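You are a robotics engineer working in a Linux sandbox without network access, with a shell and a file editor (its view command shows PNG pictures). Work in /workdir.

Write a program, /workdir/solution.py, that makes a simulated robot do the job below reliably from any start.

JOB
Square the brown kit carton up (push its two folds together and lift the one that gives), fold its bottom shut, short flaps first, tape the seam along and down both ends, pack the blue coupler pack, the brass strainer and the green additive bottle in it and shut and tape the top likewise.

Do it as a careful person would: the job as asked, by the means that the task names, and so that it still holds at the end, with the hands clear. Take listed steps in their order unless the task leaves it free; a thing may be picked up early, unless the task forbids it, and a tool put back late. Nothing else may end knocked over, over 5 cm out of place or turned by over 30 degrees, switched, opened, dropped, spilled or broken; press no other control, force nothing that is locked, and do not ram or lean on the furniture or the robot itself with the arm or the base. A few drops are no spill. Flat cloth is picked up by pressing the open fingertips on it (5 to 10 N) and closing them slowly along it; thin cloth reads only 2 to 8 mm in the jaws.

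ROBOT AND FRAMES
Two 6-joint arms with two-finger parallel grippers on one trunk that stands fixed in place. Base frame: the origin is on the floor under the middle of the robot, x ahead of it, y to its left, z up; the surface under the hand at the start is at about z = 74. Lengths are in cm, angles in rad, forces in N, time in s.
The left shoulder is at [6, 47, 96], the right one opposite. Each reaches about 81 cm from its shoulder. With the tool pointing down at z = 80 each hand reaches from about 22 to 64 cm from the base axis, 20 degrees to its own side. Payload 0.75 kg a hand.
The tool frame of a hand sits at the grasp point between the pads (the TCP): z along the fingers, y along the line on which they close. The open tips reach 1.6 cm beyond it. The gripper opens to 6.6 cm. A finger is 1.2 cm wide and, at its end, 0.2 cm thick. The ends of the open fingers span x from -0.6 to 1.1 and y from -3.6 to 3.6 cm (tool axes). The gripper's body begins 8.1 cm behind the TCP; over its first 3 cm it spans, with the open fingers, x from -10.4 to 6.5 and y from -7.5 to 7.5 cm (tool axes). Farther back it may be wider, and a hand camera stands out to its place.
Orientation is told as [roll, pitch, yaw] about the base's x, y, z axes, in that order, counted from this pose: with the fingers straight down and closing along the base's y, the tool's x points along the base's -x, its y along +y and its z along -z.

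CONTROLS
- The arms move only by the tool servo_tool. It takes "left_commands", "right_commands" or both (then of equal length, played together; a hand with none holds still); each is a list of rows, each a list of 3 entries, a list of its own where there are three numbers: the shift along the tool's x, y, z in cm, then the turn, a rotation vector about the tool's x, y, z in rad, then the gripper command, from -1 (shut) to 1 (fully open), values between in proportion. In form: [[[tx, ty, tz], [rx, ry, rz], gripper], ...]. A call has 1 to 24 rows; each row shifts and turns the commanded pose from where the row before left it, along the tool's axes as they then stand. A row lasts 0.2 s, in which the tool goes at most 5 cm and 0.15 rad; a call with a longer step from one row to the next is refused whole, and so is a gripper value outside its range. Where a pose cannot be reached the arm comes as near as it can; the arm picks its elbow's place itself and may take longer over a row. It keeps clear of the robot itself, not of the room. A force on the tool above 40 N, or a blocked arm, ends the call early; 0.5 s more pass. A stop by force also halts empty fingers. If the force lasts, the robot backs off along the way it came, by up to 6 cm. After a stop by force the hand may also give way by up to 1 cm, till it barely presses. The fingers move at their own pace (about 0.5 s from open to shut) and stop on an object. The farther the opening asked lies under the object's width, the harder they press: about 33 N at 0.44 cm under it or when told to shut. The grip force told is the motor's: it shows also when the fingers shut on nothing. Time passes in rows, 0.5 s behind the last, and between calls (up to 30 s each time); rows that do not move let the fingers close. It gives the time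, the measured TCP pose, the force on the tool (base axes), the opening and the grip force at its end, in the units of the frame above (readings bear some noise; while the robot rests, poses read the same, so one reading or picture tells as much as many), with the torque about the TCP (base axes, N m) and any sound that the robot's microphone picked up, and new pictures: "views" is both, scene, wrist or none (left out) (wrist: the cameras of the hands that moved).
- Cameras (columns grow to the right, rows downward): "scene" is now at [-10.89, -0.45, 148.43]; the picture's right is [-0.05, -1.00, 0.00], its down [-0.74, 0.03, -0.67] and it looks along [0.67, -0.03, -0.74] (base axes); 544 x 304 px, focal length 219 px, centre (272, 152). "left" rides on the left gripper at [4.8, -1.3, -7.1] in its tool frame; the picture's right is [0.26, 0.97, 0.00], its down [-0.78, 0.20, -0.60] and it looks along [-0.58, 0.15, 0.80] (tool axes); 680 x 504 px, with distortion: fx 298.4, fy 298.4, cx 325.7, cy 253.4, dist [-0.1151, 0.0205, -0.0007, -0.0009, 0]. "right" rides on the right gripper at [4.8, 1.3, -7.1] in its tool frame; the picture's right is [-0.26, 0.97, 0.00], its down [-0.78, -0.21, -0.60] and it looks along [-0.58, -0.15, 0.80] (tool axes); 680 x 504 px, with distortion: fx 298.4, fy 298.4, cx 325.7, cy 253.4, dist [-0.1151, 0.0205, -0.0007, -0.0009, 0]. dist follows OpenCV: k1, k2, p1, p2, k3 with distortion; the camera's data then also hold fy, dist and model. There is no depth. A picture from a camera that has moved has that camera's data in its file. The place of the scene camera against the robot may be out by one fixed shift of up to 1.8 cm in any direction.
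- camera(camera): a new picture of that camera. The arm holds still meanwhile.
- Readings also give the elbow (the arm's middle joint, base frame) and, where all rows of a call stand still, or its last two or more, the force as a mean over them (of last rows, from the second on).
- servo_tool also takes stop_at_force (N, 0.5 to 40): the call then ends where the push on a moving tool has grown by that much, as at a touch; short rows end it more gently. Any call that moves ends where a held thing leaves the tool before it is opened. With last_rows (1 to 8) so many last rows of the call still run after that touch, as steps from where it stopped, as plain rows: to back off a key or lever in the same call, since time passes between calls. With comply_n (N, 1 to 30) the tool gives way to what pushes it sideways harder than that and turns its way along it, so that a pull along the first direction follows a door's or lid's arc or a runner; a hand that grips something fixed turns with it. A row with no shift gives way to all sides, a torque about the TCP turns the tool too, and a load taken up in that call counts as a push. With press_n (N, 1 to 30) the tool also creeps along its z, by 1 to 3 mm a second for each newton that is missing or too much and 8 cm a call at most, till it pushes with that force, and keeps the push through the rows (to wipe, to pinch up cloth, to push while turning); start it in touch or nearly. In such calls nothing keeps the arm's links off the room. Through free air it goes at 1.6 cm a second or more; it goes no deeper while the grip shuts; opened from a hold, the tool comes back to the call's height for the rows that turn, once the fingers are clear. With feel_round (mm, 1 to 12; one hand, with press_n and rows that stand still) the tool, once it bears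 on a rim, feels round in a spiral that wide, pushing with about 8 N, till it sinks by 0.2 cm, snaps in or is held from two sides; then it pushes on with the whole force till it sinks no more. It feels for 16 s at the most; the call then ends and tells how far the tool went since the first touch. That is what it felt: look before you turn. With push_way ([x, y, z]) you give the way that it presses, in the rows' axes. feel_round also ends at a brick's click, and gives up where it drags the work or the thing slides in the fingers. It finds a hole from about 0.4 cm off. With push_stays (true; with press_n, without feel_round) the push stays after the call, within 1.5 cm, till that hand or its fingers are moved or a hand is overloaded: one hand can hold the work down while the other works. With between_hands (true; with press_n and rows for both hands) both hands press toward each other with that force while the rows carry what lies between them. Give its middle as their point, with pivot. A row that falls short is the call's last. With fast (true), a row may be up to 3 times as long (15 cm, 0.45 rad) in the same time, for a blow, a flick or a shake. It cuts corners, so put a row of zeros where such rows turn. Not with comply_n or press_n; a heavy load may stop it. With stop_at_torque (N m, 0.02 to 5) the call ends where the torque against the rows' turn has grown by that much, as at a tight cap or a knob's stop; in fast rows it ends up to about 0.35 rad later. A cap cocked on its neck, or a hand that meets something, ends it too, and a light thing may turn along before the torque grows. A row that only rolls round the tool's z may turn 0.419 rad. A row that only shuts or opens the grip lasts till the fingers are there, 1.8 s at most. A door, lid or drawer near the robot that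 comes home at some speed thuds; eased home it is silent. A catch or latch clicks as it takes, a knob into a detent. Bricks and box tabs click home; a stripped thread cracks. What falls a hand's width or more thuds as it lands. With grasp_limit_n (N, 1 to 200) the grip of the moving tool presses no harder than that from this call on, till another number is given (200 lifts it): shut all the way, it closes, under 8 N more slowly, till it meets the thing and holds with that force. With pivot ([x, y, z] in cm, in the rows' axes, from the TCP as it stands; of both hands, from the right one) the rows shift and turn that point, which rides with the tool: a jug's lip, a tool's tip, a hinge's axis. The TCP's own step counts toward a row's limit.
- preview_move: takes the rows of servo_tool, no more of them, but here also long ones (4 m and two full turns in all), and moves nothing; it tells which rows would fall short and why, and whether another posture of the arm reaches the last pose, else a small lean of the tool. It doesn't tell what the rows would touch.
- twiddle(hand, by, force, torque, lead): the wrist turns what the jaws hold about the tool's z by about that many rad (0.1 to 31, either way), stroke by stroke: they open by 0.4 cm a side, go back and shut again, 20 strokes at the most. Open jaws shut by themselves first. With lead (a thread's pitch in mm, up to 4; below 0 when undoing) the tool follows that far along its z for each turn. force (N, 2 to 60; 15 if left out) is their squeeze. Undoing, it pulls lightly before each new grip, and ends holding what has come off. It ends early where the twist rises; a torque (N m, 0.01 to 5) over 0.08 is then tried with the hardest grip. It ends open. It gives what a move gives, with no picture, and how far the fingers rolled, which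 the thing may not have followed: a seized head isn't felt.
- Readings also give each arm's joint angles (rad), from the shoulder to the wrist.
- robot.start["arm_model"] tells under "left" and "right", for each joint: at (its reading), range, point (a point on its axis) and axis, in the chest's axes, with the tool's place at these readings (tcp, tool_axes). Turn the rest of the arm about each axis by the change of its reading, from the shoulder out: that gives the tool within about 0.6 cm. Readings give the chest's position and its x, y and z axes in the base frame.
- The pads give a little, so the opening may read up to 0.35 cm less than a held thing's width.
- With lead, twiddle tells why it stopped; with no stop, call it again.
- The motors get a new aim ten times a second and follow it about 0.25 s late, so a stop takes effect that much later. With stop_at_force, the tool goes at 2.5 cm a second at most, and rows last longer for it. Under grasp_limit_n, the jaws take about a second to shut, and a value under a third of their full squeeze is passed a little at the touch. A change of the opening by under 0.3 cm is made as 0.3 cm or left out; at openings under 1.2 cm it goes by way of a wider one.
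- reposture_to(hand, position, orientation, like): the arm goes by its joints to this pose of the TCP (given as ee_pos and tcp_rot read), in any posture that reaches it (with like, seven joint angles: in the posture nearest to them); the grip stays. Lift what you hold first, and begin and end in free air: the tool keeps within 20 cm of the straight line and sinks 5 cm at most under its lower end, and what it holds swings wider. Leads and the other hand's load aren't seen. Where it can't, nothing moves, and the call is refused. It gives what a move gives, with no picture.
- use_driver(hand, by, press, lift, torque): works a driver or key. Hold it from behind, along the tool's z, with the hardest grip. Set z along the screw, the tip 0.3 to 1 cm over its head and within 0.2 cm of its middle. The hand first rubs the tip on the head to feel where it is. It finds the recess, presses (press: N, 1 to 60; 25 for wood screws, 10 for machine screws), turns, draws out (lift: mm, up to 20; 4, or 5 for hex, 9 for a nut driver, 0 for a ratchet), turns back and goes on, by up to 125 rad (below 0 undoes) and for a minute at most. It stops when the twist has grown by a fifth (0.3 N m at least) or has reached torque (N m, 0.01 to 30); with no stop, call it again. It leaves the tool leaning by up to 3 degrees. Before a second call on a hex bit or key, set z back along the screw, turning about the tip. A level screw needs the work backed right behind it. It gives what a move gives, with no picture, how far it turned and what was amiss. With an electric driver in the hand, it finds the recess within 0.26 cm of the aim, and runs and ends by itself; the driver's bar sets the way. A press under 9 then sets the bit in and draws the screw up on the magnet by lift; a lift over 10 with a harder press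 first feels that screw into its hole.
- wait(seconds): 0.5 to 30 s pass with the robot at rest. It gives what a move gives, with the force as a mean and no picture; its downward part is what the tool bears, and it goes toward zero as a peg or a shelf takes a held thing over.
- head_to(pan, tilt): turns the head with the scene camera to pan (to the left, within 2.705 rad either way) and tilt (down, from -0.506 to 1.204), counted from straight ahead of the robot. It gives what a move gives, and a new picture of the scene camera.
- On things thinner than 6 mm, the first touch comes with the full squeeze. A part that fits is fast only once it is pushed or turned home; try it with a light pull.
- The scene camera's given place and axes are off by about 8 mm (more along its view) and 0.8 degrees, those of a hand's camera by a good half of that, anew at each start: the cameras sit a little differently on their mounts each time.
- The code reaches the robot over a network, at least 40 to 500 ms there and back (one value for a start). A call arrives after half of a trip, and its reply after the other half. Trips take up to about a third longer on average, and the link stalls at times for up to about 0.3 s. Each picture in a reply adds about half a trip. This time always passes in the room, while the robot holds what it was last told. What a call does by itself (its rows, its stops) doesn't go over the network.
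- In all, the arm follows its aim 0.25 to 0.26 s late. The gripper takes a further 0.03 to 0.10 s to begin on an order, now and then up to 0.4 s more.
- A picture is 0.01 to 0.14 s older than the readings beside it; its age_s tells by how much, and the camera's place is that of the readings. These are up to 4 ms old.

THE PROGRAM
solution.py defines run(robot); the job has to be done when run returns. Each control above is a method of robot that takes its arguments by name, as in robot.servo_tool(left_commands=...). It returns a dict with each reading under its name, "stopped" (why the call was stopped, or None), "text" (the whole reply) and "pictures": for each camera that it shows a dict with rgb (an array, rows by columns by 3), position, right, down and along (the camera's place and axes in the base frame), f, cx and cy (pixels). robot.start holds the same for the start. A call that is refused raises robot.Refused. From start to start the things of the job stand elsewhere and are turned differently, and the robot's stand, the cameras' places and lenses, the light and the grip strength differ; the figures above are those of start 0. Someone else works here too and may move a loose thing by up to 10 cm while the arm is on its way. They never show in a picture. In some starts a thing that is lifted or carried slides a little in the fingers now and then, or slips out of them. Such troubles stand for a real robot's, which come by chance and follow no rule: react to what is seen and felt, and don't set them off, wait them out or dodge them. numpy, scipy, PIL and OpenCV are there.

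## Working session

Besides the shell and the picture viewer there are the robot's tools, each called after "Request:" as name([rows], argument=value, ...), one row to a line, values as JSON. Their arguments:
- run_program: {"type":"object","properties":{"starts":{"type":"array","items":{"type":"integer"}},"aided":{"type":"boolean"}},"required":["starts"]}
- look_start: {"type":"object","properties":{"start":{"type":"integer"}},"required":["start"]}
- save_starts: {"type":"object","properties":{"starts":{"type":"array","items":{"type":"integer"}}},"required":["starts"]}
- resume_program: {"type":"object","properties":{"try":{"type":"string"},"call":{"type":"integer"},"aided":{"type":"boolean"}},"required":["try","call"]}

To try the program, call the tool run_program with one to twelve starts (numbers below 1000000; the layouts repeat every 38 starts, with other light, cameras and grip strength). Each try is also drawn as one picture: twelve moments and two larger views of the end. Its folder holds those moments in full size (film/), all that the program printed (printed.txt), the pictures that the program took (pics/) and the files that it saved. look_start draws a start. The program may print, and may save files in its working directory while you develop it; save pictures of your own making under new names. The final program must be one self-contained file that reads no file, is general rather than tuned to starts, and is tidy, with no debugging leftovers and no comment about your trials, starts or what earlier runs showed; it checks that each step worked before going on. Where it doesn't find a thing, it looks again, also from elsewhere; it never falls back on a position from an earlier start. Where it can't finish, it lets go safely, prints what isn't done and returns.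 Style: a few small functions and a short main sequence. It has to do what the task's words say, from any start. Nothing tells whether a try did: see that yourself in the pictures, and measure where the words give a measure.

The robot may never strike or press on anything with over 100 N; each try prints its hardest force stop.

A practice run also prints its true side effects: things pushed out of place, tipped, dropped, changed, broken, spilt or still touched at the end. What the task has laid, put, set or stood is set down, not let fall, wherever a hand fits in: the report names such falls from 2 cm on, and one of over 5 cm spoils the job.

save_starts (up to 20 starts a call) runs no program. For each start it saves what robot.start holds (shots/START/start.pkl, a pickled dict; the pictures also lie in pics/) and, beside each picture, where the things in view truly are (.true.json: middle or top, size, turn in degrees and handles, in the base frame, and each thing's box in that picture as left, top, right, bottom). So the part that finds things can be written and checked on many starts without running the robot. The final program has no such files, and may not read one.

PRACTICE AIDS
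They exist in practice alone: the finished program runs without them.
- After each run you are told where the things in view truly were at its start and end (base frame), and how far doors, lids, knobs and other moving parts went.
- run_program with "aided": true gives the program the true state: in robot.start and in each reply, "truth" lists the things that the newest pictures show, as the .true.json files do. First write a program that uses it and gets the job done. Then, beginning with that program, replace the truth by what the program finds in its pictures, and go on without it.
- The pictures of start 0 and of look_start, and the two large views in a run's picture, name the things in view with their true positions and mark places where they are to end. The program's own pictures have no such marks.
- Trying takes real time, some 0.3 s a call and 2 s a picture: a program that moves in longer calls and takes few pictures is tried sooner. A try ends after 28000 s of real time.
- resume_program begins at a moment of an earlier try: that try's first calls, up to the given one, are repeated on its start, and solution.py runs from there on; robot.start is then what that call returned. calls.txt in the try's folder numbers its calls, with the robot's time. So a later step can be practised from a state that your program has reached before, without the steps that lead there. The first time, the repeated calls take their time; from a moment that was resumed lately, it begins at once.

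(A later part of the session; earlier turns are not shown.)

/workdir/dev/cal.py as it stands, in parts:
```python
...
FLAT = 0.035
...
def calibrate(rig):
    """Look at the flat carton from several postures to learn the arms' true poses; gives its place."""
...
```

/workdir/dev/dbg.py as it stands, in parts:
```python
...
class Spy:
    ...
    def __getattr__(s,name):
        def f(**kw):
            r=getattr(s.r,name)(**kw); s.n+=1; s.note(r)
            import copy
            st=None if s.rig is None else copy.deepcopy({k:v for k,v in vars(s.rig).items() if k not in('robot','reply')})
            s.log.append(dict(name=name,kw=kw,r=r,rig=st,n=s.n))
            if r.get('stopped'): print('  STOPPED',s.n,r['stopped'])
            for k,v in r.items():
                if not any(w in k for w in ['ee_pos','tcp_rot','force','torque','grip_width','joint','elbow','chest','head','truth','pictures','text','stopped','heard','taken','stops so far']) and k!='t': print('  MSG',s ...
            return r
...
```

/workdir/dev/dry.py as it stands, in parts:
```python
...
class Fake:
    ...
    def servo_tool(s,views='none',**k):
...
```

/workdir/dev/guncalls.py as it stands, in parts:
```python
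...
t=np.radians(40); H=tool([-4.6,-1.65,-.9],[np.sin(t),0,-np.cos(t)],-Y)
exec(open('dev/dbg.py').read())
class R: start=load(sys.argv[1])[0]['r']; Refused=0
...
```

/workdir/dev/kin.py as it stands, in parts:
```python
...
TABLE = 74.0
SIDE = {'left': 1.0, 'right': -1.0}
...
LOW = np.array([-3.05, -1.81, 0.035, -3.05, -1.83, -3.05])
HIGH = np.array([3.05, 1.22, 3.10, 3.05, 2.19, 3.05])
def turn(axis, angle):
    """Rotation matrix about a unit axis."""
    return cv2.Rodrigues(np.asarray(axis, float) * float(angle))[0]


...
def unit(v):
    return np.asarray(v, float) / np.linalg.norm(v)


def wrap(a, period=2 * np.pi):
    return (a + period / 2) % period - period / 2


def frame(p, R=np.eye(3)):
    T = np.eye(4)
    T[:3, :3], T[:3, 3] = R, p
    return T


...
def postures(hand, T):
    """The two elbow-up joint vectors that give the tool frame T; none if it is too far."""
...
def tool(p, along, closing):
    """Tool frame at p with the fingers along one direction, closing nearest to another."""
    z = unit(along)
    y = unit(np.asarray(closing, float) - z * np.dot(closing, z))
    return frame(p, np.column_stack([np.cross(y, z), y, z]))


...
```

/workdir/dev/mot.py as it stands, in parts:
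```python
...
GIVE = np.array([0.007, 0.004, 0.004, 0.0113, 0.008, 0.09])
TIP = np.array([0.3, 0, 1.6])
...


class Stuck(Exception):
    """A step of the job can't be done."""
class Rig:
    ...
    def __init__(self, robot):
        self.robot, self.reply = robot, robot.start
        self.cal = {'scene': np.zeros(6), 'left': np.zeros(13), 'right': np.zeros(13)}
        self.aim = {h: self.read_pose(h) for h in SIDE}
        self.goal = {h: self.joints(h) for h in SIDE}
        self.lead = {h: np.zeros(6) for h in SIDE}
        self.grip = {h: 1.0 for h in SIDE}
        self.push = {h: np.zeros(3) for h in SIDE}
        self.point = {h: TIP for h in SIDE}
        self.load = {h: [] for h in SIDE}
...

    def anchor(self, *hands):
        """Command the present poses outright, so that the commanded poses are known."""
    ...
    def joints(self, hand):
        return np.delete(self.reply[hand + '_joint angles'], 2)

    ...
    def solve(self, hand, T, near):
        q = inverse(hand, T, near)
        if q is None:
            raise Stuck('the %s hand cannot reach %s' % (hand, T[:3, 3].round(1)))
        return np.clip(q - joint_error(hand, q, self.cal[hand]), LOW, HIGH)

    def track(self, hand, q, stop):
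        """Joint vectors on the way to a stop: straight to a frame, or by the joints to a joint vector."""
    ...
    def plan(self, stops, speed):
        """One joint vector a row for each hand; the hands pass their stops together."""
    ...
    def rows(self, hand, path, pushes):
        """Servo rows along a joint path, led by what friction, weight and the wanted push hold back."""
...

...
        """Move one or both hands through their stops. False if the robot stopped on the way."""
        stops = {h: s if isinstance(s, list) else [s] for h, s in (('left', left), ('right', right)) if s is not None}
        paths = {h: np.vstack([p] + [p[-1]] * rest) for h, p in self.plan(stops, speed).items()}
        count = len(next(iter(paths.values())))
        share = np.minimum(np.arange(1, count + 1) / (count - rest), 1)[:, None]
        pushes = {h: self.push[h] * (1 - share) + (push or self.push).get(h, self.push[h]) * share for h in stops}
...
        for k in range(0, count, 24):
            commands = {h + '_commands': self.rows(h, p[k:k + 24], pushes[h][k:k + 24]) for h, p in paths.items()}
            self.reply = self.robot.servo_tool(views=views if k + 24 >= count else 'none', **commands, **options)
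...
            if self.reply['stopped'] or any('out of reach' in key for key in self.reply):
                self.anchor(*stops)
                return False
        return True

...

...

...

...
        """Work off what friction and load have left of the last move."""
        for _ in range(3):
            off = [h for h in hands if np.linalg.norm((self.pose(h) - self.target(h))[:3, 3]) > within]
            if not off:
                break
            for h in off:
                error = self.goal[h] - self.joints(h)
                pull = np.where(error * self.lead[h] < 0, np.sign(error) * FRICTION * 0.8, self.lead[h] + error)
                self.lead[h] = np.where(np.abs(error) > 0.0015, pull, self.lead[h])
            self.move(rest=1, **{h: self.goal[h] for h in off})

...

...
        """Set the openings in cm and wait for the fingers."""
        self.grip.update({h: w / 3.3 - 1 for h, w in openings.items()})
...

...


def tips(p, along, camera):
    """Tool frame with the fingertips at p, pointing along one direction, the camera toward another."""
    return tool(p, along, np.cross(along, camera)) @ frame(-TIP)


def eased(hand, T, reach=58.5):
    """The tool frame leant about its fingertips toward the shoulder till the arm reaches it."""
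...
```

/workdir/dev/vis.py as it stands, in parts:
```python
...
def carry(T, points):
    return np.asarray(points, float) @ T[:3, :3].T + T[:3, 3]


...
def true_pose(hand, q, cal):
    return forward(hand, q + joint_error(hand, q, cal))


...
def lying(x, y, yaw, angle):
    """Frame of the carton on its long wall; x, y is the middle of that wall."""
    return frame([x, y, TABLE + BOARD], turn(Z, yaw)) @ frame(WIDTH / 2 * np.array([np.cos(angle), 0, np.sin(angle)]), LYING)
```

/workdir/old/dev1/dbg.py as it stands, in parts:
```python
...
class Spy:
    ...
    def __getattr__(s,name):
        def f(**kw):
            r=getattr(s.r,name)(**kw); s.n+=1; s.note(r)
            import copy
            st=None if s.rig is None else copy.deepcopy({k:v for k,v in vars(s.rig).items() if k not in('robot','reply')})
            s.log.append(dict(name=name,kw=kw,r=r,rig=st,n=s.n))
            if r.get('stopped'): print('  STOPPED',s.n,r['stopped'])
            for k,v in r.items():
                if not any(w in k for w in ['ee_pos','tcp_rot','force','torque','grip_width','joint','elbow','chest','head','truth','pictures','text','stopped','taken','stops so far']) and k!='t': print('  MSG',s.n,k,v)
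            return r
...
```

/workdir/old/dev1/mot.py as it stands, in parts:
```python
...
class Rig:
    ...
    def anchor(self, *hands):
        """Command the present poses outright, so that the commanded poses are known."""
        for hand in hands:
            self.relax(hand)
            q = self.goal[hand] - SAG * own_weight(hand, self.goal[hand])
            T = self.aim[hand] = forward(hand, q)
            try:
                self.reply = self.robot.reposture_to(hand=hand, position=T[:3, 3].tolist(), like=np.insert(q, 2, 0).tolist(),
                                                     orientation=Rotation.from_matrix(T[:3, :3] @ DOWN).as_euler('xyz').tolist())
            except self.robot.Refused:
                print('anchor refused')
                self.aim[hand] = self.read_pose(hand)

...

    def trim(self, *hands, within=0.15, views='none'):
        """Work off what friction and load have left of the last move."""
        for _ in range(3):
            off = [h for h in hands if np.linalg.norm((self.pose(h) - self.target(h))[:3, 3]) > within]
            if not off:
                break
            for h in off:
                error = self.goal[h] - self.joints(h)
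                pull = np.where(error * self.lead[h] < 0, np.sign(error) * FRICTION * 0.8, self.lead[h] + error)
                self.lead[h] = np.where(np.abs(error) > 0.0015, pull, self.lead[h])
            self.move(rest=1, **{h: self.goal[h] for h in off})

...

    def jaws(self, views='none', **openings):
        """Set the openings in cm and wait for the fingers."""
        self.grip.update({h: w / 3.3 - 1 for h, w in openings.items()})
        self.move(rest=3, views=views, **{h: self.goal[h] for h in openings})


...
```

```bash
cd /workdir && mkdir -p old && cp -r dev old/dev1 && python3 - <<'E'
s=open('dev/mot.py').read()
s=s.replace('''TIP = np.array([0.3, 0, 1.6])
''','''TIP = np.array([0.3, 0, 1.6])
HULL = np.array([[x, s * y, z] for s in (-1, 1) for x, y, z in (
    (0.3, 3.6, 1.6), (2.7, 5.7, -4), (-2.7, 5.7, -4), (1.6, 7.5, -8), (-1.6, 7.5, -8), (6.4, 2.2, -8),
    (-10.2, 2.2, -9.8), (-11.2, 2.2, -12), (3, 3, -21), (-3, 3, -21))])
REST = np.array([0.1, -0.25, 1.85, 0, 1.3, 0])
''')
s=s.replace('''        self.load = {h: [] for h in SIDE}
''','''        self.load = {h: [] for h in SIDE}
        self.hull = {h: HULL for h in SIDE}
        self.tall = None
        self.heard = ''
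''')
s=s.replace("                print('anchor refused')\n","")
a=s.index('    def move('); b=s.index('    def trim(')
s=s[:a]+'''    def attempt(self, left=None, right=None, speed=18.0, views='none', rest=0, push=None, **options):
        """Move one or both hands through their stops. False if the robot stopped on the way."""
        stops = {h: s if isinstance(s, list) else [s] for h, s in (('left', left), ('right', right)) if s is not None}
        paths = {h: np.vstack([p] + [p[-1]] * rest) for h, p in self.plan(stops, speed).items()}
        count = len(next(iter(paths.values())))
        share = np.minimum(np.arange(1, count + 1) / (count - rest), 1)[:, None]
        pushes = {h: self.push[h] * (1 - share) + (push or self.push).get(h, self.push[h]) * share for h in stops}
        self.heard = ''
        for k in range(0, count, 24):
            commands = {h + '_commands': self.rows(h, p[k:k + 24], pushes[h][k:k + 24]) for h, p in paths.items()}
            self.reply = self.robot.servo_tool(views=views if k + 24 >= count else 'none', **commands, **options)
            self.heard += self.reply.get('heard', '')
            if self.reply['stopped'] or any('out of reach' in key for key in self.reply):
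                self.anchor(*stops)
                return False
        return True

    def move(self, **motion):
        if not self.attempt(**motion):
            raise Stuck('an arm was stopped on its way')

    def floor(self, points):
        """The height under which a travelling hand might meet something."""
        x = points[:, 0]
        height = np.maximum(np.where(x < 22, 13.0, 9.5), np.minimum(1.6 * (x - 58), 30) * (np.abs(points[:, 1] + 20) < 38))
        if self.tall is not None:
            height = np.maximum(height, 21.5 * (np.linalg.norm(points[:, :2] - self.tall, axis=1) < 20))
        return TABLE + height

    def clear_path(self, hand, end):
        """Joint vectors to the end: over everything on the table, and off the other arm's side."""
        def hull(q):
            return carry(true_pose(hand, q, self.cal[hand]), self.hull[hand])
        path = np.linspace(self.goal[hand], end, 13)
        inmost = min(4, *((SIDE[hand] * hull(q)[:, 1]).min() - 1 for q in path[[0, -1]]))
        lift = np.zeros(len(path))
        for k, q in enumerate(path):
            while (SIDE[hand] * hull(q)[:, 1]).min() < inmost:
                q[0] -= 0.02
            while lift[k] < 1 and (lambda p: (p[:, 2] < self.floor(p)).any())(hull(q - lift[k] * np.eye(6)[1])):
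                lift[k] += 0.02
        path[:, 1] -= np.minimum(np.maximum.accumulate(lift), np.maximum.accumulate(lift[::-1])[::-1])
        return [*path, end]

    def travel(self, speed=22.0, views='none', **ways):
        """Take hands through free air to joint vectors, or to the first frames of the ways that they are to follow."""
        ends = {h: self.posture(h, w) if isinstance(w, list) else w for h, w in ways.items()}
        self.move(speed=speed, views=views, rest=int(views != 'none'), **{h: self.clear_path(h, q) for h, q in ends.items()})
        for h, q in ends.items():
            if np.abs(self.joints(h) - q).max() > 1.5:
                raise Stuck('the %s wrist took another posture' % h)

    def posture(self, hand, way):
        """The joint vector at the first frame from which the whole way is followed best."""
        def cost(q):
            path = [q]
            for T in way[1:]:
                path.extend(self.track(hand, path[-1], T))
            pinched = np.maximum(0.12 - np.minimum(path - LOW, HIGH - path), 0).max(0).sum()
            return 200 * pinched + np.abs(q - self.goal[hand]).sum() + np.abs(q[3:]).sum() / 2
        options = [self.solve(hand, way[0], q) for q in postures(hand, way[0]) or [self.goal[hand]]]
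        return min(options, key=cost)

'''+s[b:]
s=s.replace('''    def jaws(self, views='none', **openings):
        """Set the openings in cm and wait for the fingers."""
        self.grip.update({h: w / 3.3 - 1 for h, w in openings.items()})
        self.move(rest=3, views=views, **{h: self.goal[h] for h in openings})
''','''    def jaws(self, force=200, **openings):
        """Set the openings in cm and wait for the fingers."""
        self.grip.update({h: w / 3.3 - 1 for h, w in openings.items()})
        return self.attempt(rest=3, grasp_limit_n=force, **{h: self.goal[h] for h in openings})

    def width(self, hand):
        return self.reply[hand + '_grip_width']
''')
s=s.replace("def trim(self, *hands, within=0.15, views='none'):","def trim(self, *hands, within=0.15):")
open('dev/mot.py','w').write(s)
s=open('dev/dbg.py').read()
s=s.replace("'stopped','taken'","'stopped','heard','taken'")
open('dev/dbg.py','w').write(s)
E
cat > dev/e24.py <<'E'
def main(rig,spy):
    p=calibrate(rig); t=spy.truth['back wall']; F=lying(*p,FLAT); print('flat',p,'err',carry(frame([p[0],p[1],74.9],turn(Z,p[2])),[26,0,0])-t['pivot'],np.degrees(wrap(p[2]-np.arctan2(t['axis'][1],t['axis'][0])-np.pi/2)))
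    rig.travel(left=REST,right=REST,views='scene')
    g=spy.truth.get('red tape gun')
    if g:
        t=np.radians(36); T=frame(np.add(g['centre'],[0,0,10]),turn(Z,np.radians(5)))@tool([-4.6,-1.65,-.9],[np.sin(t),0,-np.cos(t)],-Y)
        rig.travel(right=[T],views='wrist')
        for dx in (0,1,2,3,4):
            D=inv(T)@frame([dx,0,-10])@T
            r=spy.preview_move(right_commands=[[D[:3,3].tolist(),[0,0,0],1]]); print(g['centre'][0]+dx,r['text'][:150])
            if g['centre'][0]>38: break
    for n in ('blue coupler pack','brass strainer','green additive bottle'):
        c=np.array(spy.truth[n]['centre']); d=unit(np.r_[c[:2]-[6,47],0])
        rig.travel(left=[eased('left',tips(np.r_[c[:2],TABLE+10],d*.4-Z,-d))],views='wrist')
E
./mk e24
```

```text
(no output)
```

Request:
run_program(starts=[7,3,30,18], aided=true)

```text
start 7: the program ran to its end; ended at 52 s after 20 calls; force stops 0; side effects: none; picture: runs/052_start7/film.png
truly, at the start (base frame, cm): brown kit carton middle [41.9, -26.9, 74.2], turned -103.0 degrees; blue coupler pack middle [43.7, 16.7, 75.7], turned 71.0 degrees; brown kit carton inside top [37.1, -25.8, 81.8], turned -103.0 degrees; brass strainer middle [44.4, 6.1, 75.2], turned 60.0 degrees; green additive bottle middle [51.5, -3.3, 77.9], turned -9.0 degrees; brown kit carton back wall middle [38.6, -41.6, 75.1], turned to 178.0 degrees (shut 90.0, open 0.0); brown kit carton back top flap middle [47.7, -43.6, 75.1], turned to 0.0 degrees (shut 90.0, open 0.0); brown kit carton front top flap middle [51.1, -29.0, 74.2], turned to 0.0 degrees (shut 90.0, open 0.0); brown kit carton left wall middle [42.7, -23.5, 74.8], turned to 2.0 degrees (shut 90.0, open 0.0); brown kit carton left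 top flap middle [51.5, -25.5, 74.8], turned to 0.0 degrees (shut 90.0, open 0.0); brown kit carton back bottom flap middle [29.4, -39.5, 75.1], turned to 0.0 degrees (shut 90.0, open 0.0); brown kit carton front bottom flap middle [32.8, -24.8, 74.2], turned to 0.0 degrees (shut 90.0, open 0.0); brown kit carton left bottom flap middle [33.9, -21.5, 74.8], turned to 0.0 degrees (shut 90.0, open 0.0); leaflet middle [72.9, -30.0, 87.3], turned -90.0 degrees; red tape gun middle [36.4, -63.8, 76.9], turned 5.0 degrees
truly, at the end (base frame, cm): brown kit carton middle [41.9, -26.9, 74.2], turned -103.0 degrees; blue coupler pack middle [43.7, 16.7, 75.7], turned 71.0 degrees; brown kit carton inside top [37.1, -25.8, 81.8], turned -103.0 degrees; brass strainer middle [44.4, 6.1, 75.2], turned 60.0 degrees; green additive bottle middle [51.5, -3.3, 77.9], turned -9.0 degrees; red tape gun middle [36.4, -63.8, 76.9], turned 5.0 degrees; brown kit carton right wall middle [37.8, -45.0, 74.4], turned to 2.0 degrees (shut 90.0, open 0.0); brown kit carton left wall middle [42.7, -23.5, 74.8], turned to 2.0 degrees (shut 90.0, open 0.0); brown kit carton right bottom flap middle [29.0, -43.0, 74.4], turned to -0.0 degrees (shut 90.0, open 0.0); brown kit carton left top flap middle [51.5, -25.5, 74.8], turned to 0.0 degrees (shut 90.0, open 0.0); brown kit carton right top flap middle [46.6, -47.0, 74.4], turned to -0.0 degrees (shut 90.0, open 0.0); brown kit carton back wall middle [38.6, -41.6, 75.1], turned to 178.0 degrees (shut 90.0, open 0.0); brown kit carton left bottom flap middle [33.9, -21.5, 74.8], turned to 0.0 degrees (shut 90.0, open 0.0); brown kit carton back bottom flap middle [29.4, -39.5, 75.1], turned to 0.0 degrees (shut 90.0, open 0.0); brown kit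 carton back top flap middle [47.7, -43.6, 75.1], turned to 0.0 degrees (shut 90.0, open 0.0); brown kit carton front top flap middle [51.1, -29.0, 74.2], turned to 0.0 degrees (shut 90.0, open 0.0)
truly, parts that move: brown kit carton back wall turns from 90 (shut) to 0 (open) degrees: 178 at the start, 178 to 178 on the way, 178 at the end; brown kit carton back top flap turns from 90 (shut) to 0 (open) degrees: 0 at the start, 0 to 0 on the way, 0 at the end; brown kit carton front top flap turns from 90 (shut) to 0 (open) degrees: 0 at the start, 0 to 0 on the way, 0 at the end; brown kit carton left wall turns from 90 (shut) to 0 (open) degrees: 2 at the start, 2 to 2 on the way, 2 at the end; brown kit carton left top flap turns from 90 (shut) to 0 (open) degrees: 0 at the start, 0 to 0 on the way, 0 at the end; brown kit carton back bottom flap turns from 90 (shut) to 0 (open) degrees: 0 at the start, 0 to 0 on the way, 0 at the end; brown kit carton front bottom flap turns from 90 (shut) to 0 (open) degrees: 0 at the start, 0 to 0 on the way, 0 at the end; brown kit carton left bottom flap turns from 90 (shut) to 0 (open) degrees: 0 at the start, 0 to 0 on the way, 0 at the end
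support 103.72727272727273
flat [ 41.72 -27.06  -1.81] err [-0.45 -0.04  0.  ] -0.7269927918740671
  MSG 13 every row is in reach 
36.4 every row is in reach
  MSG 14 every row is in reach 
37.4 every row is in reach
  MSG 15 every row is in reach 
38.4 every row is in reach
  MSG 16 every row is in reach 
39.4 every row is in reach
  MSG 17 every row is in reach 
40.4 every row is in reach

start 3: the program ran to its end; ended at 46 s after 16 calls; force stops 0; side effects: none; picture: runs/052_start3/film.png
truly, at the start (base frame, cm): brown kit carton middle [46.1, -12.1, 74.2], turned -84.0 degrees; blue coupler pack middle [63.1, 7.6, 75.7], turned 50.0 degrees; brown kit carton inside top [41.2, -12.6, 81.8], turned -84.0 degrees; brass strainer middle [46.7, 13.8, 75.2], turned -69.0 degrees; green additive bottle middle [30.9, 22.1, 77.9], turned 95.0 degrees; brown kit carton left bottom flap middle [36.8, -9.5, 74.8], turned to 0.0 degrees (shut 90.0, open 0.0); brown kit carton left wall middle [45.7, -8.6, 74.8], turned to 2.0 degrees (shut 90.0, open 0.0); brown kit carton front bottom flap middle [36.8, -13.0, 74.2], turned to 0.0 degrees (shut 90.0, open 0.0); brown kit carton left top flap middle [54.7, -7.6, 74.8], turned to 0.0 degrees (shut 90.0, open 0.0); brown kit carton back bottom flap middle [38.3, -27.9, 75.1], turned to 0.0 degrees (shut 90.0, open 0.0); brown kit carton front top flap middle [55.4, -11.1, 74.2], turned to 0.0 degrees (shut 90.0, open 0.0); brown kit carton back wall middle [47.6, -27.0, 75.1], turned to 178.0 degrees (shut 90.0, open 0.0); brown kit carton back top flap middle [57.0, -26.0, 75.1], turned to 0.0 degrees (shut 90.0, open 0.0)
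truly, at the end (base frame, cm): brown kit carton middle [46.1, -12.1, 74.2], turned -84.0 degrees; blue coupler pack middle [63.1, 7.6, 75.7], turned 50.0 degrees; brown kit carton inside top [41.2, -12.6, 81.8], turned -84.0 degrees; brass strainer middle [46.7, 13.8, 75.2], turned -69.0 degrees; green additive bottle middle [30.9, 22.1, 77.9], turned 95.0 degrees; red tape gun middle [46.4, -53.8, 76.9], turned 5.0 degrees; brown kit carton right bottom flap middle [39.0, -31.4, 74.4], turned to -0.0 degrees (shut 90.0, open 0.0); brown kit carton right wall middle [48.0, -30.5, 74.4], turned to 2.0 degrees (shut 90.0, open 0.0); brown kit carton back bottom flap middle [38.3, -27.9, 75.1], turned to 0.0 degrees (shut 90.0, open 0.0); brown kit carton back wall middle [47.6, -27.0, 75.1], turned to 178.0 degrees (shut 90.0, open 0.0); brown kit carton right top flap middle [56.9, -29.5, 74.4], turned to -0.0 degrees (shut 90.0, open 0.0); brown kit carton back top flap middle [57.0, -26.0, 75.1], turned to 0.0 degrees (shut 90.0, open 0.0); brown kit carton left bottom flap middle [36.8, -9.5, 74.8], turned to 0.0 degrees (shut 90.0, open 0.0); brown kit carton left wall middle [45.7, -8.6, 74.8], turned to 2.0 degrees (shut 90.0, open 0.0); brown kit carton front bottom flap middle [36.8, -13.0, 74.2], turned to 0.0 degrees (shut 90.0, open 0.0); brown kit carton left top flap middle [54.7, -7.6, 74.8], turned to 0.0 degrees (shut 90.0, open 0.0)
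truly, parts that move: brown kit carton left bottom flap turns from 90 (shut) to 0 (open) degrees: 0 at the start, 0 to 0 on the way, 0 at the end; brown kit carton left wall turns from 90 (shut) to 0 (open) degrees: 2 at the start, 2 to 2 on the way, 2 at the end; brown kit carton front bottom flap turns from 90 (shut) to 0 (open) degrees: 0 at the start, 0 to 0 on the way, 0 at the end; brown kit carton left top flap turns from 90 (shut) to 0 (open) degrees: 0 at the start, 0 to 0 on the way, 0 at the end; brown kit carton back bottom flap turns from 90 (shut) to 0 (open) degrees: 0 at the start, 0 to 0 on the way, 0 at the end; brown kit carton front top flap turns from 90 (shut) to 0 (open) degrees: 0 at the start, 0 to 0 on the way, 0 at the end; brown kit carton back wall turns from 90 (shut) to 0 (open) degrees: 178 at the start, 178 to 178 on the way, 178 at the end; brown kit carton back top flap turns from 90 (shut) to 0 (open) degrees: 0 at the start, 0 to 0 on the way, 0 at the end
support 57.54545454545455
flat [ 46.59 -12.58  -1.49] err [-0.04 -0.59  0.  ] -0.9740204588261651
  MSG 13 every row is in reach 
46.4 every row is in reach

start 30: the program ran to its end; ended at 46 s after 16 calls; force stops 0; side effects: none; picture: runs/052_start30/film.png
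truly, at the start (base frame, cm): brown kit carton middle [41.1, -4.3, 74.2], turned -90.0 degrees; blue coupler pack middle [62.0, 28.2, 75.7], turned 45.0 degrees; brown kit carton inside top [36.2, -4.2, 81.8], turned -90.0 degrees; brass strainer middle [39.3, 30.5, 75.2], turned 1.0 degrees; green additive bottle middle [45.5, 23.3, 77.9], turned -98.0 degrees; brown kit carton front bottom flap middle [31.8, -4.2, 74.2], turned to 0.0 degrees (shut 90.0, open 0.0); brown kit carton left bottom flap middle [32.2, -0.7, 74.8], turned to 0.0 degrees (shut 90.0, open 0.0); brown kit carton back bottom flap middle [31.7, -19.2, 75.1], turned to 0.0 degrees (shut 90.0, open 0.0); brown kit carton left wall middle [41.2, -0.8, 74.8], turned to 2.0 degrees (shut 90.0, open 0.0); brown kit carton back wall middle [41.1, -19.3, 75.1], turned to 178.0 degrees (shut 90.0, open 0.0); brown kit carton left top flap middle [50.1, -0.8, 74.8], turned to 0.0 degrees (shut 90.0, open 0.0); brown kit carton front top flap middle [50.5, -4.3, 74.2], turned to 0.0 degrees (shut 90.0, open 0.0); brown kit carton back top flap middle [50.4, -19.3, 75.1], turned to 0.0 degrees (shut 90.0, open 0.0); red tape gun middle [41.4, -38.8, 76.9], turned 5.0 degrees
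truly, at the end (base frame, cm): brown kit carton middle [41.1, -4.3, 74.2], turned -90.0 degrees; blue coupler pack middle [62.0, 28.2, 75.7], turned 45.0 degrees; brown kit carton inside top [36.2, -4.2, 81.8], turned -90.0 degrees; brass strainer middle [39.3, 30.5, 75.2], turned 1.0 degrees; green additive bottle middle [45.5, 23.3, 77.9], turned -98.0 degrees; red tape gun middle [41.4, -38.8, 76.9], turned 5.0 degrees; brown kit carton right wall middle [41.0, -22.8, 74.4], turned to 2.0 degrees (shut 90.0, open 0.0); brown kit carton back wall middle [41.1, -19.3, 75.1], turned to 178.0 degrees (shut 90.0, open 0.0); brown kit carton back bottom flap middle [31.7, -19.2, 75.1], turned to 0.0 degrees (shut 90.0, open 0.0); brown kit carton right top flap middle [50.0, -22.8, 74.4], turned to -0.0 degrees (shut 90.0, open 0.0); brown kit carton left wall middle [41.2, -0.8, 74.8], turned to 2.0 degrees (shut 90.0, open 0.0); brown kit carton back top flap middle [50.4, -19.3, 75.1], turned to 0.0 degrees (shut 90.0, open 0.0); brown kit carton left top flap middle [50.1, -0.8, 74.8], turned to 0.0 degrees (shut 90.0, open 0.0); brown kit carton left bottom flap middle [32.2, -0.7, 74.8], turned to 0.0 degrees (shut 90.0, open 0.0); brown kit carton front top flap middle [50.5, -4.3, 74.2], turned to 0.0 degrees (shut 90.0, open 0.0); brown kit carton front bottom flap middle [31.8, -4.2, 74.2], turned to 0.0 degrees (shut 90.0, open 0.0)
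truly, parts that move: brown kit carton front bottom flap turns from 90 (shut) to 0 (open) degrees: 0 at the start, 0 to 0 on the way, 0 at the end; brown kit carton left bottom flap turns from 90 (shut) to 0 (open) degrees: 0 at the start, 0 to 0 on the way, 0 at the end; brown kit carton back bottom flap turns from 90 (shut) to 0 (open) degrees: 0 at the start, 0 to 0 on the way, 0 at the end; brown kit carton left wall turns from 90 (shut) to 0 (open) degrees: 2 at the start, 2 to 2 on the way, 2 at the end; brown kit carton back wall turns from 90 (shut) to 0 (open) degrees: 178 at the start, 178 to 178 on the way, 178 at the end; brown kit carton left top flap turns from 90 (shut) to 0 (open) degrees: 0 at the start, 0 to 0 on the way, 0 at the end; brown kit carton front top flap turns from 90 (shut) to 0 (open) degrees: 0 at the start, 0 to 0 on the way, 0 at the end; brown kit carton back top flap turns from 90 (shut) to 0 (open) degrees: 0 at the start, 0 to 0 on the way, 0 at the end
support 113.63636363636364
flat [40.87 -4.3  -1.59] err [-0.52 -0.    0.  ] -0.27395518408630504
  MSG 13 right hand would fall short row 1 (row 1: the arm can't take that pose from this posture; short by 9.6 cm and 0.0 rad; another posture of the arm reaches the last pose)
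41.4 right hand would fall short: row 1 (row 1: the arm can't take that pose from this posture; short by 9.6 cm and 0.0 rad; another posture of the arm rea

start 18: the program ran to its end; ended at 45 s after 16 calls; force stops 0; side effects: none; picture: runs/052_start18/film.png
truly, at the start (base frame, cm): brown kit carton middle [30.3, -10.6, 74.2], turned -87.0 degrees; blue coupler pack middle [61.8, 16.9, 75.7], turned -153.0 degrees; brown kit carton inside top [25.3, -10.8, 81.8], turned -87.0 degrees; brass strainer middle [35.0, 12.3, 75.2], turned 16.0 degrees; green additive bottle middle [51.4, -7.0, 77.9], turned 47.0 degrees; brown kit carton left top flap middle [39.1, -6.6, 74.8], turned to 0.0 degrees (shut 90.0, open 0.0); brown kit carton left wall middle [30.1, -7.1, 74.8], turned to 2.0 degrees (shut 90.0, open 0.0); brown kit carton front top flap middle [39.7, -10.0, 74.2], turned to 0.0 degrees (shut 90.0, open 0.0); brown kit carton left bottom flap middle [21.1, -7.6, 74.8], turned to 0.0 degrees (shut 90.0, open 0.0); brown kit carton back wall middle [31.1, -25.5, 75.1], turned to 178.0 degrees (shut 90.0, open 0.0); brown kit carton back top flap middle [40.5, -25.0, 75.1], turned to 0.0 degrees (shut 90.0, open 0.0); brown kit carton front bottom flap middle [20.9, -11.1, 74.2], turned to 0.0 degrees (shut 90.0, open 0.0); brown kit carton back bottom flap middle [21.8, -26.1, 75.1], turned to 0.0 degrees (shut 90.0, open 0.0); leaflet middle [69.7, -12.5, 87.3], turned -80.0 degrees
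truly, at the end (base frame, cm): blue coupler pack middle [61.8, 16.9, 75.7], turned -153.0 degrees; brown kit carton inside top [25.3, -10.8, 81.8], turned -87.0 degrees; brass strainer middle [35.0, 12.3, 75.2], turned 16.0 degrees; green additive bottle middle [51.4, -7.0, 77.9], turned 47.0 degrees; red tape gun middle [41.4, -58.8, 76.9], turned 5.0 degrees; brown kit carton left top flap middle [39.1, -6.6, 74.8], turned to 0.0 degrees (shut 90.0, open 0.0); brown kit carton front top flap middle [39.7, -10.0, 74.2], turned to 0.0 degrees (shut 90.0, open 0.0); leaflet middle [69.7, -12.5, 87.3], turned -80.0 degrees; brown kit carton back top flap middle [40.5, -25.0, 75.1], turned to 0.0 degrees (shut 90.0, open 0.0); brown kit carton left wall middle [30.1, -7.1, 74.8], turned to 2.0 degrees (shut 90.0, open 0.0); brown kit carton right top flap middle [40.3, -28.5, 74.4], turned to -0.0 degrees (shut 90.0, open 0.0); brown kit carton back wall middle [31.1, -25.5, 75.1], turned to 178.0 degrees (shut 90.0, open 0.0); brown kit carton right wall middle [31.3, -29.1, 74.4], turned to 2.0 degrees (shut 90.0, open 0.0); brown kit carton left bottom flap middle [21.1, -7.6, 74.8], turned to 0.0 degrees (shut 90.0, open 0.0); brown kit carton right bottom flap middle [22.3, -29.5, 74.4], turned to -0.0 degrees (shut 90.0, open 0.0); brown kit carton back bottom flap middle [21.8, -26.1, 75.1], turned to 0.0 degrees (shut 90.0, open 0.0)
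truly, parts that move: brown kit carton left top flap turns from 90 (shut) to 0 (open) degrees: 0 at the start, 0 to 0 on the way, 0 at the end; brown kit carton left wall turns from 90 (shut) to 0 (open) degrees: 2 at the start, 2 to 2 on the way, 2 at the end; brown kit carton front top flap turns from 90 (shut) to 0 (open) degrees: 0 at the start, 0 to 0 on the way, 0 at the end; brown kit carton left bottom flap turns from 90 (shut) to 0 (open) degrees: 0 at the start, 0 to 0 on the way, 0 at the end; brown kit carton back wall turns from 90 (shut) to 0 (open) degrees: 178 at the start, 178 to 178 on the way, 178 at the end; brown kit carton back top flap turns from 90 (shut) to 0 (open) degrees: 0 at the start, 0 to 0 on the way, 0 at the end; brown kit carton front bottom flap turns from 90 (shut) to 0 (open) degrees: 0 at the start, 0 to 0 on the way, 0 at the end; brown kit carton back bottom flap turns from 90 (shut) to 0 (open) degrees: 0 at the start, 0 to 0 on the way, 0 at the end
support 96.0909090909091
flat [ 30.07 -10.01  -1.5 ] err [0.17 0.56 0.  ] 0.5490857129079854
  MSG 13 every row is in reach 
41.4 every row is in reach
```

```bash
cd /workdir && ls && ls dev
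```

```text
__pycache__
dev
mk
old
pics
runs
shots
solution.py
start0
tmp
BASE
cal.py
calls.py
dbg.py
dry.py
e1.py
e10.py
e11.py
e12.py
e13.py
e14.py
e15.py
e16.py
e17.py
e18.py
e19.py
e2.py
e20.py
e21.py
e22.py
e23.py
e24.py
e3.py
e4.py
e5.py
e6.py
e7.py
e8.py
e9.py
film.py
g0.py
guncalls.py
kin.py
mont.py
mot.py
off.py
see.py
vis.py
```

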